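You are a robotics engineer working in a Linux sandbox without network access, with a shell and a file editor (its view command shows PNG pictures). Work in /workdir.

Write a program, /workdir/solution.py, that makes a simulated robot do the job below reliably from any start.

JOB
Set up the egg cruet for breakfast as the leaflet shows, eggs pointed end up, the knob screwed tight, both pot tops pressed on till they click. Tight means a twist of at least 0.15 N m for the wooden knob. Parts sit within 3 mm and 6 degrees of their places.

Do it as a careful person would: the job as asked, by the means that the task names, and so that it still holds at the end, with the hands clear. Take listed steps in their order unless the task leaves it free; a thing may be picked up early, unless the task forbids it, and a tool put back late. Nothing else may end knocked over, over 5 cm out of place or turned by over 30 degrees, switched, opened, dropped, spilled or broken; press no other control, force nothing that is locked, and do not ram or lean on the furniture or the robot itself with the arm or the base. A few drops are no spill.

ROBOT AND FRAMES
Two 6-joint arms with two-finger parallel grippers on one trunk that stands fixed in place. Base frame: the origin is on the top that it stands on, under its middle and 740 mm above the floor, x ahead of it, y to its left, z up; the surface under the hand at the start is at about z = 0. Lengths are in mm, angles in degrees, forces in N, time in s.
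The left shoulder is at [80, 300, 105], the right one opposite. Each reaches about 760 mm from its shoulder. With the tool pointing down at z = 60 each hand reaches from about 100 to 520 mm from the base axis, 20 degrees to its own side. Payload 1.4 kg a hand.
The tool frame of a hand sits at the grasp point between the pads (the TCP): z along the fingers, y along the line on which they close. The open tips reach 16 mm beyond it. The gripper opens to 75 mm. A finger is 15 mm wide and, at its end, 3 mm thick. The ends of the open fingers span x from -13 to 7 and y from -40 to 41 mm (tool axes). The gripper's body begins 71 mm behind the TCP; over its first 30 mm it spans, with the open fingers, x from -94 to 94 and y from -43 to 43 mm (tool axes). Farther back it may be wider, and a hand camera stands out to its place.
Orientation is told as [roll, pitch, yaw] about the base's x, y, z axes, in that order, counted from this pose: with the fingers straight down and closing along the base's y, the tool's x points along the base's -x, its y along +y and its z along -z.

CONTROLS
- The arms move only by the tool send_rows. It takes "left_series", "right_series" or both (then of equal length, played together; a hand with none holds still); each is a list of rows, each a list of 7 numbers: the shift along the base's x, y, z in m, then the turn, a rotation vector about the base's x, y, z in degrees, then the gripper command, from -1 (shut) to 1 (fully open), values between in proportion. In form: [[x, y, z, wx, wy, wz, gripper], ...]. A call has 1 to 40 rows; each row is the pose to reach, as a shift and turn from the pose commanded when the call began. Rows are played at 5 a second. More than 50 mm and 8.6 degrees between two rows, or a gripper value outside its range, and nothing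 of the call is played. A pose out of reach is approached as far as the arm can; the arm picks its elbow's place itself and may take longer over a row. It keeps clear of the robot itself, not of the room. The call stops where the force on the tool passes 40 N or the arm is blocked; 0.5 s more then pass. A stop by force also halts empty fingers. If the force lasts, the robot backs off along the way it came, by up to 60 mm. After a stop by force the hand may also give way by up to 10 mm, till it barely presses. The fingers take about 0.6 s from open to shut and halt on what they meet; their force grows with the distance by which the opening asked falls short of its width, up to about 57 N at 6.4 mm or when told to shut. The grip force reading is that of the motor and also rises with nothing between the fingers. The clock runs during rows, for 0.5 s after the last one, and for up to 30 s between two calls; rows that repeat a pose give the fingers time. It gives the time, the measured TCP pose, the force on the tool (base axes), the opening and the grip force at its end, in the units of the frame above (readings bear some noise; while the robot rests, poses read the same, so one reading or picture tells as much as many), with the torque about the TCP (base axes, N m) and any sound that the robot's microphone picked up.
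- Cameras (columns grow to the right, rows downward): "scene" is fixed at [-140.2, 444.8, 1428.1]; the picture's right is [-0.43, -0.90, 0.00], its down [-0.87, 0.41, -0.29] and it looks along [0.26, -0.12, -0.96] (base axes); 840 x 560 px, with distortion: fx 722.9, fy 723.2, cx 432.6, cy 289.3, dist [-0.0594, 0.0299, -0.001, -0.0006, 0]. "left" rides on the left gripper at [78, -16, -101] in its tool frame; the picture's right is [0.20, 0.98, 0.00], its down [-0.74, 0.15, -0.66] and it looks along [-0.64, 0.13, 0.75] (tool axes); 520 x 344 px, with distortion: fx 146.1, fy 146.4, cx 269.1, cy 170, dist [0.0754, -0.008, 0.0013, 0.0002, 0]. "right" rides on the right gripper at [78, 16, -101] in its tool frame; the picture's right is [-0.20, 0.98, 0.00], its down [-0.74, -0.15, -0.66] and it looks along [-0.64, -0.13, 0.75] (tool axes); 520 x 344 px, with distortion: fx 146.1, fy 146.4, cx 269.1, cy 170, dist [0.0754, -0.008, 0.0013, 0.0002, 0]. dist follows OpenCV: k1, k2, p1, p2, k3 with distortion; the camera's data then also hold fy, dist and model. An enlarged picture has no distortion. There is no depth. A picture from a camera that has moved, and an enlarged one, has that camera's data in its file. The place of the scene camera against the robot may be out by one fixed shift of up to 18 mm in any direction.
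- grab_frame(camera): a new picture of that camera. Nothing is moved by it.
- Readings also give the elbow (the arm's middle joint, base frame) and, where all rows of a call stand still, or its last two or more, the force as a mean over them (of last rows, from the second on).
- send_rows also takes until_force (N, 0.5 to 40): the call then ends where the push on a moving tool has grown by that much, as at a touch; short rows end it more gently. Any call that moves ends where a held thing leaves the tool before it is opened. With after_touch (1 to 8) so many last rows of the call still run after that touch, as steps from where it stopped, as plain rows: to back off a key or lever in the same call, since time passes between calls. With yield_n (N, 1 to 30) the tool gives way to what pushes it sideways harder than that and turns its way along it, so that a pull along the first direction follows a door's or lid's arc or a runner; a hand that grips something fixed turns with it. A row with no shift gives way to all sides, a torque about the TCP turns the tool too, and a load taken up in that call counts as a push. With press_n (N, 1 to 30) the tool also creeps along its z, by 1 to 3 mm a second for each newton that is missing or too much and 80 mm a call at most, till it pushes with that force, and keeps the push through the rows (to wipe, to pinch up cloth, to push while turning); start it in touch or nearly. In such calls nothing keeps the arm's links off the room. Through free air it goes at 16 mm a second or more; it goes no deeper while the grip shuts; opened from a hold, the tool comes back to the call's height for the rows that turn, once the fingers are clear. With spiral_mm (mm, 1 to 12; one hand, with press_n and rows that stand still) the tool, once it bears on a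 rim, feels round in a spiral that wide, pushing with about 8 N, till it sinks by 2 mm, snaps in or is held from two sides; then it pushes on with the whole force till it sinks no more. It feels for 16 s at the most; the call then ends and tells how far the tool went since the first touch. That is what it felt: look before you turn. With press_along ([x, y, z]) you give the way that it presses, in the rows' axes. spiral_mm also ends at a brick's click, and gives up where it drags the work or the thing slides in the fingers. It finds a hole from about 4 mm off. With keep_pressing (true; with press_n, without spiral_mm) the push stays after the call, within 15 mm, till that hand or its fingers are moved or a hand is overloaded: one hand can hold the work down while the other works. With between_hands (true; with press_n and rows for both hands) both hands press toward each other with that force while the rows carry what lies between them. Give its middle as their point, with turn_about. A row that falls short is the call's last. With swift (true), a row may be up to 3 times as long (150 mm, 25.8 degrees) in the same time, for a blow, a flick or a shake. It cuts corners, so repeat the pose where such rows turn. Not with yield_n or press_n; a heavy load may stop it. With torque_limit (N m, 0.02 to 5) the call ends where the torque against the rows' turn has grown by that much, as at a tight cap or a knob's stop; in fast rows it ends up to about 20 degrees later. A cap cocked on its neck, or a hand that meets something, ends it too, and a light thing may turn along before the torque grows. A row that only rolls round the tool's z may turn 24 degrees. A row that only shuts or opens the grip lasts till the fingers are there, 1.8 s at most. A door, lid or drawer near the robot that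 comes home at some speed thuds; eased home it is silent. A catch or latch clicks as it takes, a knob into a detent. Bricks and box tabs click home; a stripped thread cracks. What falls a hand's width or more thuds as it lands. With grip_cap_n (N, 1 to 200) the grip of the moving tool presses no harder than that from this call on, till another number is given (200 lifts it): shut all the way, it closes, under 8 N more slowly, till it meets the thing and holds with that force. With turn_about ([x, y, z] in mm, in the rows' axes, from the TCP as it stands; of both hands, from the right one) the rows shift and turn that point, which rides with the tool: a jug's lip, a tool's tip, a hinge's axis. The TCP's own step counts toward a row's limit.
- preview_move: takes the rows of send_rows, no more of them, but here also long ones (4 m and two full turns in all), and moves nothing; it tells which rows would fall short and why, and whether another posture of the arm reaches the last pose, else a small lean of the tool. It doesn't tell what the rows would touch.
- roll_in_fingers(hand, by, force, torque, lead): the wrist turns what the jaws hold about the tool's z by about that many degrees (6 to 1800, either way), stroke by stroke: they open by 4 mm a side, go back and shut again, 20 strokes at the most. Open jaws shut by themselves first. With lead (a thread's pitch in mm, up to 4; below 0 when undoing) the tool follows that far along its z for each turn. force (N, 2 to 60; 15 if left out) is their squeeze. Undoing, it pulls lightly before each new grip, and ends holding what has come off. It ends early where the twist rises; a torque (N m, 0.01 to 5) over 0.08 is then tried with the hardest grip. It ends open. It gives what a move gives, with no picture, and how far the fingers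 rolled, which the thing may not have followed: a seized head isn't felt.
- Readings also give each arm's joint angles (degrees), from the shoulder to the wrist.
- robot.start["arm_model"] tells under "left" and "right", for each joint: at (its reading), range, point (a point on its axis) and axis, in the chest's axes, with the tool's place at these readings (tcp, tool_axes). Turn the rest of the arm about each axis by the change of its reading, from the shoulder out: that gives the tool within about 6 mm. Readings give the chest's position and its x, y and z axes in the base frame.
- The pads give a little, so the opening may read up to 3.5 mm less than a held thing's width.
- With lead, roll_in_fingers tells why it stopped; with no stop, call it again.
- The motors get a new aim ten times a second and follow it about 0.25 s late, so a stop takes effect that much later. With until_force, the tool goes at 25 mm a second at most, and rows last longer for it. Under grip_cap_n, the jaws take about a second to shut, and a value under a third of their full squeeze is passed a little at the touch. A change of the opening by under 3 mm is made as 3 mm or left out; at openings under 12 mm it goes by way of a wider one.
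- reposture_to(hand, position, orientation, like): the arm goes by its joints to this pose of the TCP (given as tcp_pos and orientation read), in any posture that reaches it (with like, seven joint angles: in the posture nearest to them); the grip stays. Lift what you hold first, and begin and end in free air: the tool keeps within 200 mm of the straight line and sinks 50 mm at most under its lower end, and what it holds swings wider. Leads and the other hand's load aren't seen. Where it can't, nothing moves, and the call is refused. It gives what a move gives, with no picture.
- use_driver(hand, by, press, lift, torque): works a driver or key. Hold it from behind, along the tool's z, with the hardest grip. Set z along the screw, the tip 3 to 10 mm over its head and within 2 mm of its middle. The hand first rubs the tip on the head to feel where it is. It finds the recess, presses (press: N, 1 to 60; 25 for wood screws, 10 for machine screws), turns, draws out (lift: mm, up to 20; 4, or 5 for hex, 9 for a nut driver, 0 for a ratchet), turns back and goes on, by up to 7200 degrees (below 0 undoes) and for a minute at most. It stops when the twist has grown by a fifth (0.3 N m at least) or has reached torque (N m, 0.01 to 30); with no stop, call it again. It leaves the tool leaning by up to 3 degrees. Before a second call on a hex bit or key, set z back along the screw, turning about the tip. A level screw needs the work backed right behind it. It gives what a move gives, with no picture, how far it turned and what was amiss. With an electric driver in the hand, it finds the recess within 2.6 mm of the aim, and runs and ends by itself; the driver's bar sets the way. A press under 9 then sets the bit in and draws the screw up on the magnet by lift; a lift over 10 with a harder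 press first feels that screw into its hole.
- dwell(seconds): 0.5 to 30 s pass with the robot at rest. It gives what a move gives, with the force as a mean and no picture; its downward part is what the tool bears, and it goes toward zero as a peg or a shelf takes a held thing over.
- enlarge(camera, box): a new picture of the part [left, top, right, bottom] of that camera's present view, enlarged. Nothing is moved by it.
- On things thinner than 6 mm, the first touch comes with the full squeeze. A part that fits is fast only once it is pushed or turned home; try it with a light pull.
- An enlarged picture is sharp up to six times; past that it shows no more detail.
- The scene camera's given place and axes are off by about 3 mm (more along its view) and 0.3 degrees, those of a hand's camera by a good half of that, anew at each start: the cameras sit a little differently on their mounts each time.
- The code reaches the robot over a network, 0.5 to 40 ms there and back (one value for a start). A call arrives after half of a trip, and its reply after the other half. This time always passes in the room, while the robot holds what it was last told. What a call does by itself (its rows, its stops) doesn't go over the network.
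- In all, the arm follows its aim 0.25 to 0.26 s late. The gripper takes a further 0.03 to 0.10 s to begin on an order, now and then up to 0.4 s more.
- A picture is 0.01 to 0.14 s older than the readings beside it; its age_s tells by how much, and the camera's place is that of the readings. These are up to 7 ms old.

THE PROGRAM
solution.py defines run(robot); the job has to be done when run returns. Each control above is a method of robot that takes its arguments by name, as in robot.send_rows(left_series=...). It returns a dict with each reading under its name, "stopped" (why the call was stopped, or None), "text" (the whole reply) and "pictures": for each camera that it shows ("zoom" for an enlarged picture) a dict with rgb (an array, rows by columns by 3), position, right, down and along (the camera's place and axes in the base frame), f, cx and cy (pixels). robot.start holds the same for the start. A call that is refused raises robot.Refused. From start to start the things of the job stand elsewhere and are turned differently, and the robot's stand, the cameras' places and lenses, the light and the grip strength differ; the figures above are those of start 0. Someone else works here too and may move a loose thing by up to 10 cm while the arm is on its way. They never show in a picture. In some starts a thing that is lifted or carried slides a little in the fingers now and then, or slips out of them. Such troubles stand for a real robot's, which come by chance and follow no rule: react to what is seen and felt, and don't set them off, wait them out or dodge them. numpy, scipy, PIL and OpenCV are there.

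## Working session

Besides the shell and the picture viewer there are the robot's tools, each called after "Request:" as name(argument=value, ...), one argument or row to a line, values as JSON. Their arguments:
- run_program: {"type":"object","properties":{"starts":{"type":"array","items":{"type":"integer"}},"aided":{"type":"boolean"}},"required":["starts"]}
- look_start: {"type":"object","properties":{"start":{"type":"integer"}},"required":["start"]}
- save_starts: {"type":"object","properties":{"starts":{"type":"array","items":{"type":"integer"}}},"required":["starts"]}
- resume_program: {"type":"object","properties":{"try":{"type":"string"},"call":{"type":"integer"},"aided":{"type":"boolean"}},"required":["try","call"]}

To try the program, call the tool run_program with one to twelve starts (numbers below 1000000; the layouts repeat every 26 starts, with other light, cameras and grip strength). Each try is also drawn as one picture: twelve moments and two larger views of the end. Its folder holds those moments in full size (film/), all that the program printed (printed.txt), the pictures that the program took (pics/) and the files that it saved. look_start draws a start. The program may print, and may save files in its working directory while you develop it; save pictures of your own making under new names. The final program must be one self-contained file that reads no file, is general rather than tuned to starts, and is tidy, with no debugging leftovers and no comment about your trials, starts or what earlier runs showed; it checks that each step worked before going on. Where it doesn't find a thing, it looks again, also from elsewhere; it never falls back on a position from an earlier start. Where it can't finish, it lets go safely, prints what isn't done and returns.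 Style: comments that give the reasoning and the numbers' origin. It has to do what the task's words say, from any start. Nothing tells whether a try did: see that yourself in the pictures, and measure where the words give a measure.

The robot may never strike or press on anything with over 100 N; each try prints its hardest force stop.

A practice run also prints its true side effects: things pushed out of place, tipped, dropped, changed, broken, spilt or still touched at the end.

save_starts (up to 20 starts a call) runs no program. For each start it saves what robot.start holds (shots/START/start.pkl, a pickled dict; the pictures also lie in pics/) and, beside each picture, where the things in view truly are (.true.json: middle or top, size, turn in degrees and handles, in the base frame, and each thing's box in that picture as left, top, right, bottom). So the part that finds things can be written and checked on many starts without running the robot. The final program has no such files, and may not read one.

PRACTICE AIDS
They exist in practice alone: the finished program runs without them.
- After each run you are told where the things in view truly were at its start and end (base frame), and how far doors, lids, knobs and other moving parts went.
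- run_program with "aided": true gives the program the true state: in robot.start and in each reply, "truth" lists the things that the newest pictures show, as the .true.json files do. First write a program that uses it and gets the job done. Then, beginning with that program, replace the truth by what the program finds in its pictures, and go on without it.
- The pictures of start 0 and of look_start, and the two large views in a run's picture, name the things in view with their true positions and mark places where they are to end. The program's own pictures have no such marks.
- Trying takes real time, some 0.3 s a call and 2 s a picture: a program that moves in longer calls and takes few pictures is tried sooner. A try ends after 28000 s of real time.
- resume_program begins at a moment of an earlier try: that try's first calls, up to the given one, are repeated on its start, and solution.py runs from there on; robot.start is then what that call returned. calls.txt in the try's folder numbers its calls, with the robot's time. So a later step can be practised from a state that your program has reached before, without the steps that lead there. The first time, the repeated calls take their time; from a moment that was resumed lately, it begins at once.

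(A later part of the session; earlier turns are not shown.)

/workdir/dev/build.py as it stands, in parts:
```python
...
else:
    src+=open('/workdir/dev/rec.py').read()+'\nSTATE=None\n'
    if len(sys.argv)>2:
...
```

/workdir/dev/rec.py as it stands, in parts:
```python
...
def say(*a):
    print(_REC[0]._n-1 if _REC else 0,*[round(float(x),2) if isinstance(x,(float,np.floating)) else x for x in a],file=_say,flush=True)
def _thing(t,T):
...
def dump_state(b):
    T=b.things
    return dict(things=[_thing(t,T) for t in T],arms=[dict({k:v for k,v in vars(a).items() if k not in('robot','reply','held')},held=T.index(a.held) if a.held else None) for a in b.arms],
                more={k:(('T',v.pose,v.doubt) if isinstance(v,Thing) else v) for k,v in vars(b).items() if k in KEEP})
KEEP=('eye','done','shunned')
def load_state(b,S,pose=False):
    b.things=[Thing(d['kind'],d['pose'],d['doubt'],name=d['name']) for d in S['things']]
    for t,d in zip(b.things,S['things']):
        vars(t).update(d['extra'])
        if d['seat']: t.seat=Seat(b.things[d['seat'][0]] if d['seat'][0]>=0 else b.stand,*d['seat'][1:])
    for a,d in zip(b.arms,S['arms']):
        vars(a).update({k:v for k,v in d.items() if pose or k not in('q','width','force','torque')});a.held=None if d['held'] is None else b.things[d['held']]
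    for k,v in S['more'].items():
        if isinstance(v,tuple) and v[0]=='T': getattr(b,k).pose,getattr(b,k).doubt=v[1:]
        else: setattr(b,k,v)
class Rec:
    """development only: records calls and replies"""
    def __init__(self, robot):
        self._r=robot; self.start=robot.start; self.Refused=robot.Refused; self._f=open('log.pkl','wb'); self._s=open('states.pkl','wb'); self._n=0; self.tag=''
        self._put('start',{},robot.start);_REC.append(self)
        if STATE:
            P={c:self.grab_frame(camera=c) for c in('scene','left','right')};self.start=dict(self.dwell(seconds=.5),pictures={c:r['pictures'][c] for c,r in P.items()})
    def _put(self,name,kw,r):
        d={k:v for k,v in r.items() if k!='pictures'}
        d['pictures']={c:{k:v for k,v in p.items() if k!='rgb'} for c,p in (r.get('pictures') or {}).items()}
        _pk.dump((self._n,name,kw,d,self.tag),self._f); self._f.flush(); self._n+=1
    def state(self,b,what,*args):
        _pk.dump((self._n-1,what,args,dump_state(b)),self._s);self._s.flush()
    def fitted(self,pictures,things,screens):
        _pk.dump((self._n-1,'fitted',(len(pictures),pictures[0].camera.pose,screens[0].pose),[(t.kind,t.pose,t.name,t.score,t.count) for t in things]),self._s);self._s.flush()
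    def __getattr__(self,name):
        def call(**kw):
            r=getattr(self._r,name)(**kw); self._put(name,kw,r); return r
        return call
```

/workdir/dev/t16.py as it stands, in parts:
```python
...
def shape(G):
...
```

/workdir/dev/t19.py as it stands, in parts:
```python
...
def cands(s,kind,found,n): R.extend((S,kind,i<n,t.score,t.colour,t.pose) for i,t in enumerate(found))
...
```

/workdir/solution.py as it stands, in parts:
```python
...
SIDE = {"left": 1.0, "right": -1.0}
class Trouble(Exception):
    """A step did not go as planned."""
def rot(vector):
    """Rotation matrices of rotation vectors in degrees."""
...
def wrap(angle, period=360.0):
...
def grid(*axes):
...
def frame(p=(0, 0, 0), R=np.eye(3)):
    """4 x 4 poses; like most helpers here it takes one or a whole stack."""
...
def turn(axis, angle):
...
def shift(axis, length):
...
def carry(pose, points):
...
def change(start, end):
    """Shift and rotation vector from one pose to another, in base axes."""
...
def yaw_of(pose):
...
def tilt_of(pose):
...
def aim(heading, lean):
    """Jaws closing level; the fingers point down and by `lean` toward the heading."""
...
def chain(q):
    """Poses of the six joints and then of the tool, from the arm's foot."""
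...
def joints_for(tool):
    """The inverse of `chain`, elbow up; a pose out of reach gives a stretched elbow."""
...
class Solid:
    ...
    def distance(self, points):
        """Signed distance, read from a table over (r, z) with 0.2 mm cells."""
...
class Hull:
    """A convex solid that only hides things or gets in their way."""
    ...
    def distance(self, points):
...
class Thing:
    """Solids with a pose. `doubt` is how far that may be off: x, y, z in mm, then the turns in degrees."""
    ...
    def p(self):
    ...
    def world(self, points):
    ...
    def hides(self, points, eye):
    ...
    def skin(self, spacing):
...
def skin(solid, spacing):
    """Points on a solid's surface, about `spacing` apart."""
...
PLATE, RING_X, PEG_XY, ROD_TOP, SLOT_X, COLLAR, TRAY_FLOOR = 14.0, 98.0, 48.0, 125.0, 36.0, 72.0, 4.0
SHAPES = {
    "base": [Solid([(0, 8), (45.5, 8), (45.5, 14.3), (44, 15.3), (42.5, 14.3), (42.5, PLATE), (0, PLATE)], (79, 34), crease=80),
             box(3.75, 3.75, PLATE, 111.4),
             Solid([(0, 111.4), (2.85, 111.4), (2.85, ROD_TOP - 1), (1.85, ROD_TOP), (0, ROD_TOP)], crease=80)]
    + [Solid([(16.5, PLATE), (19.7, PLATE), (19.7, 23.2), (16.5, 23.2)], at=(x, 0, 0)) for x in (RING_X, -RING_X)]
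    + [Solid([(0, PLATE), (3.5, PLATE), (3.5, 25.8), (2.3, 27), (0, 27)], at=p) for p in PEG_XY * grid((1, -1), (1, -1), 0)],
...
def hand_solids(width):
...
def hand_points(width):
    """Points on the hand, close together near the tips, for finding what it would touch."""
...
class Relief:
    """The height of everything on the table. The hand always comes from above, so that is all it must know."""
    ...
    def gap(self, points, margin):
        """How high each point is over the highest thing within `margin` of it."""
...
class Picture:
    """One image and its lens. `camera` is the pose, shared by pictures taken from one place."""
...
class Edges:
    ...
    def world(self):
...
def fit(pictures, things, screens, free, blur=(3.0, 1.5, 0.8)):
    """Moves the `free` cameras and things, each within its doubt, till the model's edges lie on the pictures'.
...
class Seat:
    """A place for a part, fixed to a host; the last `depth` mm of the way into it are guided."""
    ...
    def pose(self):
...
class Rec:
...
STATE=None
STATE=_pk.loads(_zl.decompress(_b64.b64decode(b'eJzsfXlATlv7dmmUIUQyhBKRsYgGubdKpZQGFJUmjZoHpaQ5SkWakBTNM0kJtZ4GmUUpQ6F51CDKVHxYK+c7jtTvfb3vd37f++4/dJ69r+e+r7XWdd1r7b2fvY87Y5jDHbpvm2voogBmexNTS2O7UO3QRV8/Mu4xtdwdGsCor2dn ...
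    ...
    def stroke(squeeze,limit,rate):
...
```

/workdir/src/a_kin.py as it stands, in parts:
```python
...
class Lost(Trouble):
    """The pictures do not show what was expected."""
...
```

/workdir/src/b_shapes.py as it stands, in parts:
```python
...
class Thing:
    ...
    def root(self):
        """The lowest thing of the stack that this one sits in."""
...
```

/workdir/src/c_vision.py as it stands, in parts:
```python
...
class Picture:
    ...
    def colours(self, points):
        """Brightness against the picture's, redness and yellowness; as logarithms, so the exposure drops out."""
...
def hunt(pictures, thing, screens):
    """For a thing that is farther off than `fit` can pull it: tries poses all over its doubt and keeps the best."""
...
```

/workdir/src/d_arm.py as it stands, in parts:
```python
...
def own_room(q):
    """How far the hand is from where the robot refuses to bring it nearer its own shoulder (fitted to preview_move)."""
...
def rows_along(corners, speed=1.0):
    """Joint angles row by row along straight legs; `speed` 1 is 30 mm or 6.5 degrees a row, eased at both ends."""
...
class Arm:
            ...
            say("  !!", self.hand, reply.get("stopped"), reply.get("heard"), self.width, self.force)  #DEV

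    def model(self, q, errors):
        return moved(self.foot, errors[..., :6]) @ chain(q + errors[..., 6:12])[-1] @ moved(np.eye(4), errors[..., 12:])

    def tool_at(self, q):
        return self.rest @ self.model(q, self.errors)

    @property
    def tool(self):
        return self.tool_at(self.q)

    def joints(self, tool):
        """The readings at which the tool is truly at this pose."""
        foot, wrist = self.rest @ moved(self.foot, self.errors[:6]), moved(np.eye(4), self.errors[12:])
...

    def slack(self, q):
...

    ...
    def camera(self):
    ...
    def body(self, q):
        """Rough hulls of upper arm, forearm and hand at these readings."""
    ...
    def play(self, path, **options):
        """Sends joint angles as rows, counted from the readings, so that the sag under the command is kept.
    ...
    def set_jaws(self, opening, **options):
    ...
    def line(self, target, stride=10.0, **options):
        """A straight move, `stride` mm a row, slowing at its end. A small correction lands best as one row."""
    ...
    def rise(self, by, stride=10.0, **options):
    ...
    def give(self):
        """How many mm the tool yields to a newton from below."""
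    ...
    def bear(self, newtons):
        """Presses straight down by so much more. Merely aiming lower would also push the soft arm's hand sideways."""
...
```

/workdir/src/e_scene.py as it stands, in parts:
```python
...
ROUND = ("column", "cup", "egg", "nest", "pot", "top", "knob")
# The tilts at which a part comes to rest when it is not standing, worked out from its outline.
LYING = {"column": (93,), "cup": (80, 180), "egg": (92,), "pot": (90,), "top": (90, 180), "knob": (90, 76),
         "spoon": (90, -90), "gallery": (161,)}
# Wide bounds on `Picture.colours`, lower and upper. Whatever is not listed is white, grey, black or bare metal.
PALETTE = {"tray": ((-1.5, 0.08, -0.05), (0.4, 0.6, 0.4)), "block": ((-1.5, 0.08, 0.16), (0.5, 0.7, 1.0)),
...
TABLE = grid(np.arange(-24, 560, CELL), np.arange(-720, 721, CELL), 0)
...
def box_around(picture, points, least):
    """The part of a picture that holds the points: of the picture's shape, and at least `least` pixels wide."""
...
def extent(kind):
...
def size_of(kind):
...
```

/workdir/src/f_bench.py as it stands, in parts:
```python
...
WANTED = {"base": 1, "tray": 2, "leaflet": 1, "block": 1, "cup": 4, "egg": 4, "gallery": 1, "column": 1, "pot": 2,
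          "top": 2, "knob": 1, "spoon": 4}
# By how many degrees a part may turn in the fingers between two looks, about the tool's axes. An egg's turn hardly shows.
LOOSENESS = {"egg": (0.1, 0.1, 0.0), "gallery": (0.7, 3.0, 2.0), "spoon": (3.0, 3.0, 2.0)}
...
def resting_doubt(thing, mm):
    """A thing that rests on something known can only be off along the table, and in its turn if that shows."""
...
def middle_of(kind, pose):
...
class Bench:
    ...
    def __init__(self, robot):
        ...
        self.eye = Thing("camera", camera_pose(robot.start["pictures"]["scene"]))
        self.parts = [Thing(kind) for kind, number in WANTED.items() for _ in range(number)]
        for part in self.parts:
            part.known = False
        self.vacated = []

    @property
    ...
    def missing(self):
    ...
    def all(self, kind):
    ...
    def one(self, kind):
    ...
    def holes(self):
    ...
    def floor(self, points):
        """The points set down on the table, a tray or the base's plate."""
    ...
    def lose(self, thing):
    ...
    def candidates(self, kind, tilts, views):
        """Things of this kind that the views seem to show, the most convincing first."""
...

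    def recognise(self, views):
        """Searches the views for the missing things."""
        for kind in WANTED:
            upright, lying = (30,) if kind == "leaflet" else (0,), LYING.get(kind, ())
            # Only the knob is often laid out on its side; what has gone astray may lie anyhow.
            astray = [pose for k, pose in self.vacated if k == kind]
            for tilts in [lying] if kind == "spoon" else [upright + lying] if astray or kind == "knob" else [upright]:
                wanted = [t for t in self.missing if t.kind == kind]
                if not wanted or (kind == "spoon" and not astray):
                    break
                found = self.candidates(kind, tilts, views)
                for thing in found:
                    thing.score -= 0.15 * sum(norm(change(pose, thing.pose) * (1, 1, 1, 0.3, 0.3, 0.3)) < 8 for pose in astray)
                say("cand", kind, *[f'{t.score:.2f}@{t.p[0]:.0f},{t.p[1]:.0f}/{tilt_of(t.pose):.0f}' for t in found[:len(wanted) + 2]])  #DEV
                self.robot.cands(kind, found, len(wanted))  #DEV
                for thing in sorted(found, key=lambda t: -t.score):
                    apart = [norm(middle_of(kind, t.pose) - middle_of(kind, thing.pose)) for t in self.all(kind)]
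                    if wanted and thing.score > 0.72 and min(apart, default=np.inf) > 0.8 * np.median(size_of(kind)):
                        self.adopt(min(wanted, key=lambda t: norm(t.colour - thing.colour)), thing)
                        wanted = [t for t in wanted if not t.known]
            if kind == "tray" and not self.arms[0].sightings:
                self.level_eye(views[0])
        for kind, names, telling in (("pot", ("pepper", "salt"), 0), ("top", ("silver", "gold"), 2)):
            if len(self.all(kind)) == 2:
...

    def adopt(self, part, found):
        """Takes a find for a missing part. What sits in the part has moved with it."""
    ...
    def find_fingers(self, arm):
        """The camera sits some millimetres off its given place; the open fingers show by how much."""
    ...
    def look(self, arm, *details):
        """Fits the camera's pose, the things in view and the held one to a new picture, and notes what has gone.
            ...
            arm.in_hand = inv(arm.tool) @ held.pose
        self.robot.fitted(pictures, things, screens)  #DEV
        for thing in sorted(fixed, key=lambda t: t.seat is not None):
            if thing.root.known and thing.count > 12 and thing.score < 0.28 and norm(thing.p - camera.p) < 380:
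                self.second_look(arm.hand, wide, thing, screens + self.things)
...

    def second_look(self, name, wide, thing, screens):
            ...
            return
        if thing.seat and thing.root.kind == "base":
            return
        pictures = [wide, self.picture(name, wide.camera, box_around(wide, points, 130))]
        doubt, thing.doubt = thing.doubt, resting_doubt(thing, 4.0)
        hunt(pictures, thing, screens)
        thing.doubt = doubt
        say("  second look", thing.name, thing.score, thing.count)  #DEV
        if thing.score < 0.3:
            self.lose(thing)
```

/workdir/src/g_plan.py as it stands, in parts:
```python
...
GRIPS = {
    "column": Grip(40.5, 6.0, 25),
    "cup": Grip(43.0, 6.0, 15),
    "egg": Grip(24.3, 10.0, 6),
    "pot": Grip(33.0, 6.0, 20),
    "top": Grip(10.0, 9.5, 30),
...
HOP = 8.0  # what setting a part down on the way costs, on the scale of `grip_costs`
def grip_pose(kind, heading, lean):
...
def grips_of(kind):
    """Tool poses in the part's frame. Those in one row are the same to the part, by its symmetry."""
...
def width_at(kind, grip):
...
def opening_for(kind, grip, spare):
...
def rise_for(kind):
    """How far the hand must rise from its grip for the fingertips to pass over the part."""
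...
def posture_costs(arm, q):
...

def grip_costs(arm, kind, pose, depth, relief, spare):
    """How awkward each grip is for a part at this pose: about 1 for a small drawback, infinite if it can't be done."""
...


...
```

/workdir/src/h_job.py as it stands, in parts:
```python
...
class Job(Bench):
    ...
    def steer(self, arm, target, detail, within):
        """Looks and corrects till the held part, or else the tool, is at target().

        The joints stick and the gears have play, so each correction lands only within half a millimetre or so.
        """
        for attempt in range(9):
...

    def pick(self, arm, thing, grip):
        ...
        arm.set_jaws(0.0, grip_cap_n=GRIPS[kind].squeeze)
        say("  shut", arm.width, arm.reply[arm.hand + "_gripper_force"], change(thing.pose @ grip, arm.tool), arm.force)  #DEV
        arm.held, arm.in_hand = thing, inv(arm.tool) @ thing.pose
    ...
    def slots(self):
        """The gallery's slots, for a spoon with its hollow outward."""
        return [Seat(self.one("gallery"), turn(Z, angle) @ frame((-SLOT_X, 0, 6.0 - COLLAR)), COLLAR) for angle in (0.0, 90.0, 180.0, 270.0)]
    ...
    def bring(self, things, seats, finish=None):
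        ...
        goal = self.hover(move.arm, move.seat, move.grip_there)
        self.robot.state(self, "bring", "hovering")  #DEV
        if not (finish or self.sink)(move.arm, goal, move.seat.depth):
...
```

```bash
cd /workdir; python - <<'E'
s=open('src/e_scene.py').read()
s=s.replace('"knob": (90, 76),','"knob": (90,),')
a=s.index('# Wide bounds');b=s.index('CELL = ')
s=s[:a]+'''# Wide bounds on `Picture.colours`, lower and upper. Bare metal mirrors the trays; what is not listed is white, grey or black.
METAL, NEUTRAL = ((-1.6, -0.2, -0.2), (1.5, 0.45, 0.5)), ((-3.0, -0.1, -0.2), (1.5, 0.24, 0.25))
PALETTE = {"tray": ((-1.5, 0.08, -0.05), (0.4, 0.6, 0.4)), "block": ((-1.5, 0.08, 0.16), (0.5, 0.7, 1.0)),
           "egg": ((-0.9, 0.15, 0.12), (0.9, 0.8, 0.8)), "cup": ((-1.6, -3.0, -0.4), (0.5, -0.2, 0.2)),
           "top": ((-0.85, -0.12, -0.15), (1.5, 0.3, 2.0)), "knob": ((-3.0, 0.03, -0.15), (-0.35, 0.6, 0.4)),
           "leaflet": ((-0.3, -0.06, -0.1), (1.5, 0.15, 0.2)), "column": METAL, "spoon": METAL}
'''+s[b:]
open('src/e_scene.py','w').write(s)

s=open('src/f_bench.py').read()
a=s.index("        for kind in WANTED:\n            upright");b=s.index('            if kind == "tray" and not')
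s=s[:a]+'''        for kind in WANTED:
            # Only the knob is laid out on its side, and spoons stand in their block; what has gone astray may lie anyhow.
            astray = [pose for k, pose in self.vacated if k == kind]
            tilts = {"leaflet": (30,), "spoon": ()}.get(kind, (0,)) + LYING.get(kind, ()) * bool(anyhow or astray or kind == "knob")
            found = self.candidates(kind, tilts, views) if any(t.kind == kind for t in self.missing) else []
            for thing in found:
                thing.score -= 0.15 * sum(norm(change(pose, thing.pose) * (1, 1, 1, 0.3, 0.3, 0.3)) < 8 for pose in astray)
            if found:  #DEV
                say("cand", kind, *[f'{t.score:.2f}@{t.p[0]:.0f},{t.p[1]:.0f}/{tilt_of(t.pose):.0f}' for t in found[:WANTED[kind] + 2]])  #DEV
                self.robot.cands(kind, found, sum(t.kind == kind for t in self.missing))  #DEV
            for thing in sorted(found, key=lambda t: -t.score):
                wanted = [t for t in self.missing if t.kind == kind]
                apart = [norm(middle_of(kind, t.pose) - middle_of(kind, thing.pose)) for t in self.all(kind)]
                if wanted and thing.score > 0.78 and min(apart, default=np.inf) > 0.8 * np.median(size_of(kind)):
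                    self.adopt(wanted[0], thing)
'''+s[b:]
s=s.replace("def recognise(self, views):","def recognise(self, views, anyhow=False):")
s=s.replace("        self.vacated = []\n","        self.vacated, self.shunned, self.ring_shades, self.tight = [], [], [], False\n")
a=s.index('        if thing.seat and thing.root.kind == "base":\n            return');
s=s[:a]+'''        pictures = [wide, self.picture(name, wide.camera, box_around(wide, points, 130))]
        placed = thing.seat and thing.root.kind == "base"
        doubt, thing.doubt = thing.doubt, resting_doubt(thing, 0.7 if placed else 4.0)
        hunt(pictures, thing, screens)
        thing.doubt = doubt
        say("  second look", thing.name, thing.score, thing.count)  #DEV
        if thing.count > 30 and thing.score < (0.18 if placed else 0.3):
            self.lose(thing)

    def compare_rings(self, picture, screens):
        """Notes how much lighter the ring on the base's +x side looks than the other; shine misleads a single picture."""
        base = self.one("base")
        rings = [base.world(skin(solid, 3.0)) + 0.6 * Z for solid in SHAPES["base"][3:5]]
        seen = [picture.shows(ring, [s for s in screens if s is not base]) for ring in rings]
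        if base.known and min(s.mean() for s in seen) > 0.4 and not any(pot.seat for pot in self.all("pot")):
            self.ring_shades.append(np.subtract(*[np.median(picture.colours(r[s])[:, 0]) for r, s in zip(rings, seen)]))
'''
s=s.replace('''        self.robot.fitted(pictures, things, screens)  #DEV
''','''        self.robot.fitted(pictures, things, screens)  #DEV
        self.compare_rings(wide, screens + things)
''')
s=s.replace('''        for kind, names, telling in''','''        for view in views:
            for picture, _ in view.whole + view.tiles:
                self.compare_rings(picture, view.screens + self.things)
        for kind, names, telling in''')
open('src/f_bench.py','w').write(s)

s=open('src/g_plan.py').read()
a=s.index('def grip_costs')
s=s[:a]+'''def grip_costs(arm, kind, pose, depth, relief, spare, shunned):
    """How awkward each grip is for a part at this pose: about 1 for a small drawback, infinite if it can't be done."""
    grips = grips_of(kind)
    tools = pose @ grips
    q = arm.joints(tools)
    top = arm.joints(shift(Z, max(rise_for(kind), depth + 12.0)) @ tools)
    cost = np.maximum(posture_costs(arm, q), posture_costs(arm, top))
    if kind == "knob" and depth:
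        # It must be turned clockwise a little, three headings, before the thread holds it.
        cost[np.isinf([np.roll(cost, k, axis=1) for k in (1, 2, 3)]).any(0)] = np.inf
    # At 15 degrees of lean the camera sees both the foot of a part and the place under it.
    lean = np.degrees(np.arctan2(-tools[..., 2, 0], -tools[..., 2, 2]))
    cost += np.abs(lean - 15) ** 1.5 / 150 + (q[..., 5] / 110) ** 2
    cost[np.abs(tools[..., 2, 1]) > 0.2] = np.inf
    for hand, tool in shunned:
        cost += 5.0 * (hand == arm.hand) * np.exp(-(change(tool, tools) ** 2).sum(-1) / 30 ** 2)
    for row in np.flatnonzero(np.isfinite(cost).any(1)):
        able = np.isfinite(cost[row])
        hand = hand_points(opening_for(kind, grips[row, 0], spare))
        points = carry(tools[row, able], hand)
        for margin, price in ((2, np.inf), (6, 2.5), (12, 1.0)):
            cost[row, able] += np.where(relief.gap(points, margin).min(-1) < -1.0, price, 0)
        cost[row, able] += np.maximum(14 - relief.gap(points[:, hand[:, 2] < -15], 6).min(-1), 0).clip(0, 14) / 4
        # The robot keeps its hands well away from the mast that stands at the origin.
        cost[row, able] += np.maximum(110 - norm(points[..., :2], axis=-1).min(-1), 0) / 10
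        # The camera must see the mouth of the seat from above it, and the part as it is gripped.
        lens = (tools[row, able] @ arm.mount)[:, :3, 3]
        for eye, mark in ((lens + (depth + 5) * Z, pose[:3, 3] + (depth + 6) * Z), (lens, tools[row, able, :3, 3])):
            sight = mark + np.linspace(0.13, 1, 30)[:, None, None] * (eye - mark)
            cost[row, able] += 1.5 * (relief.gap(sight, 2).min(0) < 0) + 1.0 * (relief.gap(sight, 6).min(0) < 0)
    return cost


Move = collections.namedtuple("Move", "cost thing goal arm row grip seat grip_there")


def plan(bench, thing, goal):
    """The first move of the best chain of moves that brings the thing to its goal."""
    relief = Relief([t for t in bench.things if t is not thing] + [bench.stand])

    def costs(pose, depth, spare):
        return np.array([grip_costs(arm, thing.kind, pose, depth, relief, spare, bench.shunned) for arm in bench.arms])

    seats, there = [goal], costs(goal.pose, goal.depth, 6.0)[None]
    if any(arm.held is thing for arm in bench.arms):
        here = np.full(there.shape[1:], np.inf)
        for a, arm in enumerate(bench.arms):
            if arm.held is thing:
                here[a, arm.row] = 0.0
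    else:
        here = costs(thing.pose, thing.seat.depth if thing.seat else 0.0, 8.0)
    if (here.min(-1) + there.min(-1)).min() > HOP + 1:
        seats += bench.relays(thing, relief)
        there = np.array([there[0]] + [costs(s.pose, s.depth, 8.0) for s in seats[1:]])
    best = there.min(-1)
    links = (best[:, None] + best).min((2, 3)) + HOP
    to_go = np.where(np.arange(len(seats)) == 0, 0.0, np.inf)
    for _ in range(3):
        to_go = np.minimum(to_go, (links + to_go).min(1))
    total = here.min(-1) + best + to_go[:, None, None]
    s, a, row = np.unravel_index(np.argmin(total), total.shape)
    grips = grips_of(thing.kind)[row]
    return Move(total.min(), thing, goal, bench.arms[a], row, grips[here[a, row].argmin()], seats[s], grips[there[s, a, row].argmin()])


def posture(swing, reach=250.0, height=220.0, heading=0.0, lean=25.0):
    return joints_for(turn(Z, swing) @ frame((reach, 0, height)) @ aim(heading, lean))


def way_to(bench, arm, goal):
    """Corners of the shortest clear way to the joint angles `goal`, through poses above and around both ends."""
    relief = Relief([t for t in bench.things if t is not arm.held] + [bench.stand])
    other = bench.other(arm).body(bench.other(arm).q)
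    points = np.r_[hand_points(round(arm.width)), carry(arm.in_hand, arm.held.skin(4.0)) if arm.held else hand_points(round(arm.jaws))[:80]]

    def around(q):
        tool, (ahead, across, _) = arm.tool_at(q), rot(q[0] * Z).T
        shifts = grid((0, -70), (0, -60, 60), (0, 25, 60, 105, 160))[1:] @ [ahead, across, Z]
        # A hand that leans farther reaches higher.
        tries = arm.joints(frame(tool[:3, 3] + shifts[:, None], rot(np.outer((0, -12, -25, -45), across)) @ tool[:3, :3]))
        return [row[able][0] for row, able in zip(tries, arm.slack(tries) > 1) if able.any()] + [posture(q[0], height=270.0, lean=30.0)]

    nodes = np.array([arm.q, goal] + around(arm.q) + around(goal))
    # The ends may be tight; what counts is that the way from and to them is no tighter.
    ends = carry(arm.tool_at(nodes[:2]), points)
    leeway = {margin: np.minimum(relief.gap(ends, margin + 2) - 1, least) for margin, least in ((0, 4.0), (6, 2.0))}

    def toll(a, b):
        q, at = rows_along(nodes[[a, b]], 0.25), [k for k in (a, b) if k < 2]
        swept = carry(arm.tool_at(q), points)
        if (any((relief.gap(swept, margin) < least[at].min(0, initial=4.0)).any() for margin, least in leeway.items())
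                or own_room(q).min() < (own_room(nodes[:2]) - 2)[at].min(initial=25.0) or other.distance(swept[::3, ::5]).min() < 25):
            return np.inf
        return 1.0 * (relief.gap(swept, 12).min(1) < 6).sum() + 0.35 * (relief.gap(swept, 24).min(1) < 18).sum()

    lengths, weighed = np.abs(nodes[:, None] - nodes).max(-1) / 60 + 0.3, set()
    while True:
        total, before = dijkstra(lengths, indices=0, return_predecessors=True)
        if np.isinf(total[1]):
            raise Trouble(f"no clear way for the {arm.hand} hand")
        route = [1]
        while route[0]:
            route.insert(0, before[route[0]])
        legs = set(zip(route, route[1:])) - weighed
        if not legs:
            return nodes[route]
        for leg in legs:
            lengths[leg] += toll(*leg)
        weighed |= legs
'''
open('src/g_plan.py','w').write(s)
E
rm src/h_job.py
cat > src/h_scout.py <<'E'
# ---------------------------------------------------------------- moving about and looking around

class Scout(Bench):
    def travel(self, arm, goal):
        corners = way_to(self, arm, goal)
        say("travel", arm.hand, len(corners), goal.round())  #DEV
        arrived = arm.play(rows_along(corners, 0.7 if arm.held else 1.0))
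        arm.rest = np.eye(4)
        if not arrived:
            raise Trouble(f"the {arm.hand} hand was stopped on its way: {arm.reply['stopped']}")
        if np.abs(arm.q - goal).max() > 6:
            raise Trouble(f"the {arm.hand} hand did not get where it was sent")

    def park(self, arm):
        goal = posture(55.0 * SIDE[arm.hand])
        if np.abs(arm.q - goal).max() > 10:
            self.travel(arm, goal)

    def calibrate(self, arm):
        """Looks at the known things from four unlike postures, which tells most of the arm's errors."""
        offsets = np.array([t.p for t in self.things if t.kind != "leaflet"] + [(330, 0, 0)]) - arm.foot[:3, 3]
        x, y, _ = np.exp(-norm(offsets, axis=1) / 120) @ offsets
        swing, fingers = np.clip(np.degrees(np.arctan2(y, x)), -45, 45), False
        for by, reach, heading, lean in ((0, 260, 0, 20), (-15, 280, 50, 35), (15, 330, -50, 35), (0, 380, 0, 25)):
            self.travel(arm, posture(swing + by, reach, 190.0, heading, lean))
            fingers = fingers or self.find_fingers(arm)
            try:
                self.look(arm)
            except Lost:
                continue
        say("errors", fingers, arm.errors)  #DEV

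    def scene_views(self):
        """Pictures of the whole table from the scene camera, with the arms swung aside one way and then another."""
        screens = [self.stand] + self.all("leaflet")
        whole = Picture(self.robot.start["pictures"]["scene"], self.eye)
        views, cells = [], TABLE[whole.shows(TABLE + 15 * Z, screens)]
        for _ in range(3):
            parks = {}
            for arm in self.arms:
                choices = [posture(swing * SIDE[arm.hand]) for swing in range(-35, 126, 20)]
                parks[arm] = min(choices, key=lambda q: arm.body(q).hides(cells + 15 * Z, self.eye.p) @ (1 + 2 * (cells[:, 0] > 180)))
            bodies = [arm.body(q) for arm, q in parks.items()]
            corners = cells[:, None] + grid((-15, 15), (-15, 15), 15)
            seen = whole.shows(corners.reshape(-1, 3), bodies).reshape(-1, 4).all(1)
            if seen.sum() < 12:
                break
            for arm, q in parks.items():
                self.travel(arm, q)
            views.append(self.view("scene", self.picture("scene", self.eye), cells[seen], [self.stand] + bodies))
            cells = cells[~seen]
        return views

    def in_range(self, picture, screens):
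        """Which table cells a hand camera shows well enough to search them."""
        return picture.shows(TABLE + 20 * Z, screens) & (norm(TABLE - picture.camera.p, axis=1) < 420)

    def hand_view(self, arm, cells):
        (wide,), screens = self.look(arm)
        cells = TABLE[cells & self.in_range(wide, screens)]
        return [self.view(arm.hand, wide, cells, screens)] if len(cells) else []

    def sweep(self, hope):
        """Searches with the hand cameras, first where `hope`, a weight for each table cell, is greatest."""
        stations, shows = [], []
        for arm, swing, (reach, lean) in itertools.product(self.arms, range(-60, 101, 20), ((215, -5), (230, 20), (330, 20))):
            q = posture(swing * SIDE[arm.hand], reach, 190.0, 0.0, lean)
            picture = Picture(self.robot.start["pictures"][arm.hand], Thing("camera", arm.tool_at(q) @ arm.mount))
            hand = Thing("hand", arm.tool_at(q), solids=hand_solids(arm.width), margin=8.0)
            if np.isfinite(posture_costs(arm, q)):
                stations.append((arm, q))
                shows.append(self.in_range(picture, [hand, self.stand] + self.things))
        shows, times = np.array(shows), np.zeros(len(TABLE))
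        for round_ in range(14):
            if not self.missing:
                break
            best = np.argmax(shows @ (hope * 0.1 ** times))
            arm, q = stations[best]
            self.park(self.other(arm))
            self.travel(arm, q)
            self.recognise(self.hand_view(arm, times < 3), anyhow=round_ > 5)
            times += shows[best]
            shows[best] = False

    def survey(self, nearby=None):
        """Finds what is missing: with the camera of a hand that is `nearby`, then the scene camera, then both hands'."""
        self.robot.state(self, "bring", "survey")  #DEV
        if nearby and self.missing:
            self.recognise(self.hand_view(nearby, cKDTree([t.p for t in self.missing]).query(TABLE)[0] < 150))
            if not self.missing:
                return
        views = self.scene_views()
        loose = [t for t in self.things if not t.seat and all(arm.held is not t for arm in self.arms)]
        for view in views[:1] if loose else []:
            self.eye.doubt = np.array([4.0, 4.0, 4.0, 0.2, 0.2, 0.2])
            fit([p for p, _ in view.tiles], loose, view.screens + self.things, [self.eye], (5, 3, 2))
            say("recheck", *[f'{t.name}{t.score:.2f}' for t in loose])  #DEV
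            for thing in loose:
                if thing.count > 30 and thing.score < 0.3 and thing.kind != "leaflet":
                    self.lose(thing)
        self.recognise(views)
        say("missing", [t.name for t in self.missing], np.round(self.ring_shades, 1))  #DEV
        if not self.arms[0].sightings:
            for arm in self.arms:
                self.park(self.other(arm))
                self.calibrate(arm)
            # The scene camera set the frame that everything is known in; the arms tell where the robot stands in it.
            self.stand.pose = frame(np.mean([arm.errors[:3] for arm in self.arms], axis=0) * (1, 1, 0))
        if self.missing:
            searched = cKDTree(np.vstack([(0, 0, 0)] + [cells for view in views for _, cells in view.tiles]))
            unseen = (searched.query(TABLE)[0] > 1) | np.any([t.hides(TABLE + 20 * Z, self.eye.p) for t in self.things], axis=0)
            landmarks = [t.p for t in self.all("tray")] + [pose[:3, 3] for _, pose in self.vacated[-1:]] + [(330, 0, 0)]
            self.sweep((0.15 + unseen) * np.exp(-(cKDTree(landmarks).query(TABLE)[0] / 300) ** 2))
        self.robot.state(self, "bring", "surveyed")  #DEV
        if self.missing:
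            raise Lost("found no " + ", ".join(t.name for t in self.missing))
E
cat > src/i_job.py <<'E'
# ---------------------------------------------------------------- the job

KNOB_HOME = 113.0  # over the table: plate 14, column 82, gallery 17


class Job(Scout):
    def slots(self):
        """The gallery's slots, for a spoon with its hollow outward."""
        return [Seat(self.one("gallery"), turn(Z, 90.0 * k) @ frame((-SLOT_X, 0, 6.0 - COLLAR)), COLLAR) for k in range(4)]

    def steps(self):
        """The leaflet, picture by picture: a part's name and its seats."""
        base, white = self.one("base"), RING_X * np.sign(np.median(self.ring_shades or [1.0]))
        yield "column", [Seat(base, shift(Z, PLATE), ROD_TOP - PLATE)]
        yield "cup", [Seat(base, frame(p), 13.0) for p in grid((PEG_XY, -PEG_XY), (PEG_XY, -PEG_XY), PLATE)]
        yield "salt", [Seat(base, frame((white, 0, PLATE)), 9.2)]
        yield "pepper", [Seat(base, frame((-white, 0, PLATE)), 9.2)]
        yield "silver", [Seat(self.one("salt"), shift(Z, 46.0), 8.0)]
        yield "gold", [Seat(self.one("pepper"), shift(Z, 46.0), 8.0)]
        yield "egg", [Seat(cup, shift(Z, 25.5), 19.5) for cup in self.parts if cup.kind == "cup"]
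        yield "gallery", [Seat(base, shift(Z, 96.0), ROD_TOP - 96.0)]
        yield "knob", [Seat(base, shift(Z, KNOB_HOME), ROD_TOP - KNOB_HOME)]
        yield "spoon", self.slots()

    def open_steps(self):
        """What is left to do, in the leaflet's order: the name, the parts not yet in place and their empty seats."""
        for name, seats in self.steps():
            empty = [s for s in seats if all(t.seat != s for t in self.all(name))]
            if empty or (name == "knob" and not self.tight):
                yield name, [t for t in self.all(name) if t.seat not in seats], empty

    def free_spots(self, relief, radius):
        """A dozen places, far apart, with room around them. The table surely reaches between the trays and the arms."""
        known = [t.world(grid(*extent(t.kind).T)) for t in self.all("tray") + self.all("base")]
        outline = Hull(np.vstack(known + [grid((60, 130), (-300, 300), (0, 10))]))
        cells = self.floor(TABLE[(outline.distance(TABLE + 5 * Z) < 0) & (TABLE[:, 0] > 130)])
        cells = cells[(relief.gap(cells, round(radius)) > -1.5) & (cells[:, 2] < PLATE)]
        spots = sorted(cells, key=lambda c: norm(c - (230, 0, 0)))[:1]
        while 0 < len(spots) < min(14, len(cells)):
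            spots.append(cells[np.argmax(cKDTree(spots).query(cells)[0])])
        return spots

    def relays(self, thing, relief):
        """Where a part may wait while the hand takes a new grip or the other hand takes over."""
        if thing.kind == "spoon":
            seats = [Seat(s.host, s.local @ turn(Z, way), s.depth) for s in self.slots() + self.holes() for way in (0.0, 180.0)]
        elif thing.kind == "egg":
            seats = [Seat(nest, np.eye(4), 12.0) for nest in self.all("nest")]
        else:
            seats = [Seat(self.table, frame(spot) @ turn(Z, yaw)) for spot in self.free_spots(relief, size_of(thing.kind)[0] / 2 + 16)
                     for yaw in ((0.0,) if thing.kind in ROUND else (0.0, 45.0))]
        return [s for s in seats if all(t is thing or norm(t.p - s.pose[:3, 3]) > 20 for t in self.all(thing.kind))]

    def steer(self, arm, target, detail, within):
        """Looks and corrects till the held part, or else the tool, is at target().

        The joints stick and the gears have play, so each correction lands only within half a millimetre or so.
        """
        for attempt in range(10):
            self.look(arm, detail())
            self.check(arm)
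            offset = arm.in_hand if arm.held else np.eye(4)
            miss = change(target(), arm.tool @ offset)
            say("  steer", miss)  #DEV
            miss = max(norm(miss[:2]), abs(miss[2]) / 3, norm(miss[3:]) / 2)
            if miss < within + 0.08 * attempt:
                return
            if attempt > 2 and miss > within + 5:
                break
            arm.line(target() @ inv(offset))
        raise Trouble(f"the {arm.hand} hand does not come to its mark")

    def check(self, arm):
        if arm.held and (arm.width < 1.0 or (arm.held.count > 30 and arm.held.score < 0.3)):
            raise Trouble(f"the {arm.held.name} has slipped")
        if self.missing:
            raise Lost(f"the {self.missing[0].name} is not where it was")

    def pick(self, move):
        arm, thing, grip, kind = move.arm, move.thing, move.grip, move.thing.kind

        def detail():
            return carry(arm.tool @ arm.in_hand if arm.held else thing.pose, thing.skin(4.0))

        self.park(self.other(arm))
        arm.jaws = opening_for(kind, grip, 8.0)
        self.travel(arm, arm.joints(shift(Z, rise_for(kind)) @ thing.pose @ grip))
        thing.doubt = np.maximum(thing.doubt, resting_doubt(thing, 1.5))
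        self.steer(arm, lambda: shift(Z, rise_for(kind)) @ thing.pose @ grip, detail, 3.5)
        arm.line(shift(Z, 1.0) @ thing.pose @ grip)
        self.steer(arm, lambda: shift(Z, 0.5) @ thing.pose @ grip, detail, 0.7 if kind == "egg" else 0.9)
        say("  thing", thing.name, thing.score, thing.count, thing.p)  #DEV
        arm.set_jaws(0.0, grip_cap_n=GRIPS[kind].squeeze)
        say("  shut", arm.width, arm.reply[arm.hand + "_gripper_force"], change(thing.pose @ grip, arm.tool), arm.force)  #DEV
        if not max(width_at(kind, grip) - 7, 0.9) < arm.width < width_at(kind, grip) + 3:
            raise Trouble(f"the fingers did not close on the {thing.name}")
        arm.held, arm.in_hand, arm.row = thing, inv(arm.tool) @ thing.pose, move.row
        lift, thing.seat = (thing.seat.depth if thing.seat else 0.0) + 12.0, None
        arm.rise(lift, 8.0)
        self.look(arm, detail())
        self.check(arm)
        say("  lifted", arm.width, "tilt", tilt_of(thing.pose), arm.force)  #DEV

    def place(self, move):
        arm, thing, seat, kind = move.arm, move.thing, move.seat, move.thing.kind
        spin = yaw_of(move.grip_there @ arm.in_hand)
        spin = spin if kind in ROUND else 90.0 * round(spin / 90.0)
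        points = thing.skin(4.0)

        def goal(height=0.0):
            return shift(Z, height) @ seat.pose @ turn(Z, spin)

        def detail():
            return np.r_[carry(arm.tool @ arm.in_hand, points), carry(goal(max(seat.depth - 20, -5)), points[points[:, 2] < 12])]

        self.park(self.other(arm))
        self.travel(arm, arm.joints(goal(seat.depth + 12.0) @ inv(arm.in_hand)))
        self.steer(arm, lambda: goal(seat.depth + 12.0), detail, 5.0)
        # An egg is let go just over its seat, so that the fingertips stay off the rim; the others stop on a catch or thread.
        short = {"egg": 3.0, "top": 1.5, "knob": 6.0}.get(kind, 0.0) * (seat is move.goal)
        for _ in range(3):
            arm.line(goal(seat.depth + 5.0) @ inv(arm.in_hand))
            self.steer(arm, lambda: goal(seat.depth + 3.5), detail, 0.55 if seat.depth else 1.2)
            self.robot.state(self, "bring", "hovering")  #DEV
            arm.heard = ""
            if self.sink(arm, goal(short)[2, 3], seat.depth - short):
                break
            self.look(arm, detail())
            if thing.p[2] < goal(short + 2.0)[2, 3]:
                break
        else:
            raise Trouble(f"the {thing.name} does not go in")
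        if seat is move.goal and kind == "top":
            self.snap(arm)
        if seat is move.goal and kind == "knob":
            self.twist(arm, 100.0, 8.0)
        arm.set_jaws(arm.width + 13.0)
        thing.pose = goal(short if kind == "knob" else 0.0)
        arm.held, thing.seat = None, seat if seat.depth else None
        arm.rise(rise_for(kind), 8.0)
        self.inspect(arm, thing)

    def sink(self, arm, level, depth):
        """Lowers the held part to that level, pressing with a few newtons at most. Returns whether it got there."""
        def height():
            return (arm.tool @ arm.in_hand)[2, 3] - level

        aimed, patience, shaken = height(), 2.5 + 2.5 * arm.give(), not depth
        while height() > 0.7:
            if height() - aimed < patience:
                step = min(height() + 1.5, 7.0 if height() > depth - 6 else 4.0 if height() - aimed > 4 else 18.0)
                arm.rise(-step, 4.0)
                aimed -= step
            elif shaken or height() < 2.0:
                break
            else:
                # Caught on a rim: small widening circles let it find the opening.
                angles = np.arange(1, 19) * np.pi / 3
                circles = np.c_[np.cos(angles), np.sin(angles), 0 * angles] * (1.0 + angles[:, None] / 7)
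                arm.play(arm.joints(frame(np.r_[circles, np.zeros((1, 3))]) @ arm.tool))
                shaken = True
            say("  sink", aimed, height(), arm.force, "SHAKEN" * (shaken and depth > 0))  #DEV
        reached = height() < 2.0
        if height() - aimed > 4.0:
            arm.rise(height() - aimed - 3.0)
        return reached

    def snap(self, arm):
        """Presses a top harder and harder till it clicks; a catch takes up to 25 N, and the robot stops at 40."""
        arm.set_jaws(0.0, grip_cap_n=50)
        load = 0.0
        while load < 36 and not arm.clicked:
            arm.bear(4.0)
            load += 4.0
            say("  press", load, arm.tool[:3, 3], arm.force)  #DEV
        if load and not arm.reply["stopped"]:
            arm.bear(-load)

    def inspect(self, arm, thing):
        """Measures how a part that was just let go sits. If it is askew, it counts as loose again."""
        expected = inv(thing.root.pose) @ thing.pose if thing.seat else thing.pose
        thing.doubt = np.array([1.5, 1.5, 1.5, 2, 2, 0 if thing.kind in ROUND else 3])
        pictures, screens = self.look(arm, thing.world(thing.skin(4.0)))
        self.check(arm)
        if thing.score < 0.45:
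            thing.doubt = np.array([4, 4, 4, 6, 6, 0 if thing.kind in ROUND else 8.0])
            hunt(pictures, thing, screens + self.things)
        expected = thing.root.pose @ expected if thing.seat else expected
        off, slant = middle_of(thing.kind, thing.pose) - middle_of(thing.kind, expected), tilt_of(thing.pose)
        say("  PLACED", thing.name, thing.score, thing.count, off, slant, yaw_of(inv(expected) @ thing.pose))  #DEV
        thing.doubt = resting_doubt(thing, 1.0)
        unsnapped = thing.kind == "top" and thing.seat and not arm.clicked and off[2] > 0.5
        if thing.seat and thing.count > 30 and (norm(off) > 3.0 or slant > 6.0 or unsnapped):
            thing.seat = Seat(thing.seat.host, inv(thing.seat.host.pose) @ thing.pose, thing.seat.depth)
            raise Trouble(f"the {thing.name} does not sit right")
        thing.pose = frame(off * (1, 1, 0)) @ expected

    def twist(self, arm, most, stride):
        """Turns the gripped knob clockwise about the rod, as far as the arm can. Returns the angle and whether it stalled.

        The torque reading wanders by 0.1 N m while the knob runs free, so twice the 0.15 N m asked for is the limit.
        """
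        start, axis, angles = arm.tool, frame(self.one("base").p), stride * np.arange(1, min(int(most / stride), 20) + 1)
        q = arm.joints(shift(Z, -angles / 360) @ axis @ turn(Z, -angles) @ inv(axis) @ start)
        free = arm.play(q[np.cumprod(arm.slack(q) > 2) > 0], torque_limit=0.32)
        return -change(start, arm.tool)[5], not free

    def tighten(self):
        """Screws the knob down stroke by stroke. Its height, 1 mm less for each turn, shows whether it follows."""
        knob, base = self.one("knob"), self.one("base")

        def hold(arm, lean, headings):
            x, y, _ = base.p - arm.foot[:3, 3]
            return frame(np.r_[base.p[:2], knob.p[2]]) @ grip_pose("knob", np.degrees(np.arctan2(y, x)) + headings, lean)

        def half_stroke(arm, lean):
            able = (posture_costs(arm, arm.joints(hold(arm, lean, np.outer((1, -1), range(4, 81, 4))))) < 1.4).all(0)
            above = arm.joints(shift(Z, rise_for("knob")) @ hold(arm, lean, 0.0))
            return 4.0 * np.cumprod(able).sum() * np.isfinite(posture_costs(arm, above))

        def swing(heading):
            now = wrap(yaw_of(arm.tool) - yaw_of(hold(arm, lean, 0.0)))
            arm.play(arm.joints(hold(arm, lean, np.linspace(now, heading, int(abs(heading - now) / 8) + 2)[1:])))

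        def detail():
            return knob.world(knob.skin(4.0))

        arm, lean = max(itertools.product(self.arms, range(0, 50, 5)), key=lambda c: half_stroke(*c) - 0.1 * c[1])
        half = half_stroke(arm, lean)
        self.robot.state(self, "bring", "tighten")  #DEV
        say("TIGHTEN", arm.hand, lean, half)  #DEV
        self.busy = (arm, hold(arm, lean, 0.0))
        self.park(self.other(arm))
        arm.jaws = 42.0
        self.travel(arm, arm.joints(shift(Z, rise_for("knob")) @ hold(arm, lean, 0.0)))
        self.steer(arm, lambda: shift(Z, rise_for("knob")) @ hold(arm, lean, 0.0), detail, 3.5)
        arm.line(hold(arm, lean, 0.0))
        record, turned, stalled = [], 0.0, False
        while not self.tight:
            swing(half)
            knob.doubt = np.array([0.5, 0.5, 1.5, 0, 0, 0])
            self.steer(arm, lambda: hold(arm, lean, half), detail, 1.5)
            home = knob.p[2] < KNOB_HOME + 1.0
            record.append((turned, knob.p[2]))
            earlier = [height for angle, height in record if angle < turned - 500]
            stuck = len(record) > 70 or (earlier and earlier[-1] - knob.p[2] < 0.5)
            if stuck and not home:
                raise Trouble("the knob does not go down")
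            # At 40 N the pads slip at about 0.5 N m: far more than is asked for, too little to strip the thread.
            arm.set_jaws(0.0, grip_cap_n=40)
            arm.bear(2.0)
            proof = stalled and home
            angle, stalled = self.twist(arm, *((45.0, 3.0) if proof else (2 * half, 8.0)))
            say("  stroke", knob.p[2], knob.score, turned, angle, stalled, arm.torque, yaw_of(base.pose))  #DEV
            turned += angle
            self.tight = bool((proof and stalled) or stuck)
            arm.set_jaws(42.0)
        swing(0.0)
        arm.rise(rise_for("knob"), 8.0)

    def bring(self, things, seats):
        """Fills one of the seats: the hardest first, while there is most room, with the part that suits it best."""
        things = [t for t in things if any(arm.held is t for arm in self.arms)] or things
        for arm in self.arms:
            if arm.held and arm.held not in things:
                self.put_down(arm)
        moves = [min((plan(self, thing, seat) for thing in things), key=lambda m: m.cost) for seat in seats]
        move = max(moves, key=lambda m: m.cost if np.isfinite(m.cost) else -1)
        for _ in range(6):
            self.robot.state(self, "bring", move.thing.name)  #DEV
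            say("MOVE", move.thing.name, move.arm.hand, move.cost, move.thing.p.round(), "to", move.seat.pose[:3, 3].round(), "row", move.row, "" if move.seat is move.goal else "RELAY")  #DEV
            if np.isinf(move.cost):
                for arm in self.arms:
                    if arm.held:
                        self.put_down(arm)
                raise Trouble(f"no hand can bring the {move.thing.name} to its place")
            if not move.arm.held:
                self.busy = (move.arm, move.thing.pose @ move.grip)
                self.pick(move)
            self.busy = (move.arm, move.seat.pose @ move.grip_there)
            self.place(move)
            if move.seat == move.goal:
                return
            move = plan(self, move.thing, move.goal)
        raise Trouble(f"the {move.thing.name} gets no nearer to its place")

    def put_down(self, arm):
        """Lowers whatever is in the hand onto a free spot till it touches, however it is held, and lets go."""
        thing = arm.held
        spots = self.free_spots(Relief([t for t in self.things if t is not thing] + [self.stand]), 45)
        x, y, z = min(spots, key=lambda s: abs(norm(s - arm.foot[:3, 3]) - 280), default=(170, 0, 0))
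        heading = np.degrees(np.arctan2(y - arm.foot[1, 3], x - arm.foot[0, 3]))
        self.travel(arm, arm.joints(frame((x, y, z + size_of(thing.kind).max() + 25)) @ aim(heading, 10.0)))
        arm.in_hand = np.eye(4)
        self.sink(arm, z + 19, 0.0)
        self.let_go(arm)
        raise Lost(f"the {thing.name} had to be put down")

    def let_go(self, arm):
        if arm.held:
            self.lose(arm.held)
        arm.held = None
        if arm.jaws < arm.width + 1 and arm.jaws == 0:
            arm.set_jaws(arm.width + 13.0)
        self.withdraw(arm)

    def withdraw(self, arm):
        """Straight up out of whatever the hand is in, as far as it easily goes."""
        heights = np.arange(0.0, max(190 - arm.tool[2, 3], 1), 10)
        able = np.cumprod(arm.slack(arm.joints(shift(Z, heights) @ arm.tool)) > 1).sum()
        if able > 1:
            arm.rise(heights[able - 1])

    def recover(self, trouble):
        """Gets the hand clear, remembers not to try just the same again, and finds what has gone astray."""
        (arm, tool), self.busy = self.busy, (None, None)
        if arm:
            self.shunned.append((arm.hand, tool))
            if arm.held and arm.width >= 1.0:
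                self.withdraw(arm)
                if arm.held.score < 0.3:
                    self.put_down(arm)
            else:
                self.let_go(arm)
        if self.missing or isinstance(trouble, Lost):
            self.survey(arm)

    def assemble(self):
        for arm in self.arms:
            # The hands start lower than the tallest things, so they first rise where they are.
            arm.play(rows_along([arm.q, posture(arm.q[0], norm(chain(arm.q)[-1][:2, 3]), 200.0)]))
        self.work(Lost())

    def work(self, trouble):
        setbacks = 0
        while setbacks < 8:
            try:
                if trouble:
                    self.recover(trouble)
                trouble = None
                _, things, seats = next(self.open_steps(), (None, None, None))
                if things is None:
                    return
                if seats:
                    self.bring(things, seats)
                else:
                    self.tighten()
                setbacks = max(setbacks - 2, 0)
            except (Trouble, self.robot.Refused) as error:
                say("TROUBLE", error)  #DEV
                print("Setback:", error)
                trouble, setbacks = error, setbacks + 1

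    def finish(self):
        """Leaves both hands empty and clear, and says what is not done."""
        for arm in sorted(self.arms, key=lambda a: a.tool[2, 3]):
            for action in [self.put_down] * bool(arm.held and arm.width >= 1.0) + [self.let_go, self.park]:
                try:
                    action(arm)
                except (Trouble, self.robot.Refused):
                    continue
        undone = [f"{len(seats)} x {name}" if seats else "tightening the knob" for name, _, seats in self.open_steps()]
        print("Not done: " + ", ".join(undone) if undone else "The cruet is set up.")


def run(robot):
    job = Job(robot)
    try:
        job.assemble()
    finally:
        job.finish()
E
python - <<'E'
s=open('/workdir/src/d_arm.py').read()
s=s.replace('''    def model(self, q, errors):''','''    @property
    def clicked(self):
        return "snap" in self.heard or "click" in self.heard

    def model(self, q, errors):''')
open('/workdir/src/d_arm.py','w').write(s)
s=open('/workdir/src/f_bench.py').read()
s=s.replace('''        self.parts = [Thing(kind) for kind, number in WANTED.items() for _ in range(number)]
''','''        self.parts = [Thing(kind, name=name) for kind, number in WANTED.items() for name in PAIRS.get(kind, [kind] * number)[:number]]
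''')
s=s.replace('''# By how many degrees a part may turn''','''# Two of a kind, and which of their colour figures is the greater for the second: brightness or yellowness.
PAIRS = {"pot": ("pepper", "salt", 0), "top": ("silver", "gold", 2)}
# By how many degrees a part may turn''')
s=s.replace('''for kind, names, telling in (("pot", ("pepper", "salt"), 0), ("top", ("silver", "gold"), 2)):''','''for kind, (*names, telling) in PAIRS.items():''')
s=s.replace("self.ring_shades, self.tight = [], [], [], False\n","self.ring_shades = [], [], []\n        self.busy, self.tight = (None, None), False\n")
open('/workdir/src/f_bench.py','w').write(s)
s=open('/workdir/dev/rec.py').read()
s=s.replace("T=b.things\n","T=b.parts\n").replace("KEEP=('eye','done','shunned')","KEEP=('eye','stand','vacated','shunned','ring_shades','tight')")
a=s.index('def load_state');b=s.index('class Rec')
s=s[:a]+s[a:b].replace('b.things','b.parts')+s[b:]
s=s.replace("    def fitted(self","""    def cands(self,kind,found,n):
        _pk.dump((self._n-1,'cands',(kind,n),[(t.score,t.colour,t.pose.copy()) for t in found]),self._s)
    def fitted(self""")
s=s.replace("    print(_REC[0]._n-1 if _REC else 0,","    print(_REC[0]._n-1 if _REC else 0,")
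open('/workdir/dev/rec.py','w').write(s)
E
cat > dev/m_survey.py <<'E'
def run(robot):
    import traceback
    robot=Rec(robot);job=Job(robot);job.open_steps=lambda:iter(())
    try: job.assemble()
    except Exception: say(traceback.format_exc());print('CRASH')
    say('cpu',_time.process_time())
E
cat > dev/m_full.py <<'E'
def run(robot):
    import traceback
    robot=Rec(robot);job=Job(robot)
    try:
        if STATE: load_state(job,STATE);job.work(Lost() if job.missing else None)
        else: job.assemble()
        job.finish()
    except Exception: say(traceback.format_exc());print('CRASH')
    robot.state(job,'bring','end');say('cpu',_time.process_time())
E
python dev/build.py m_survey.py; python -m pyflakes solution.py 2>/dev/null | head
```

```text
1816 lines
```

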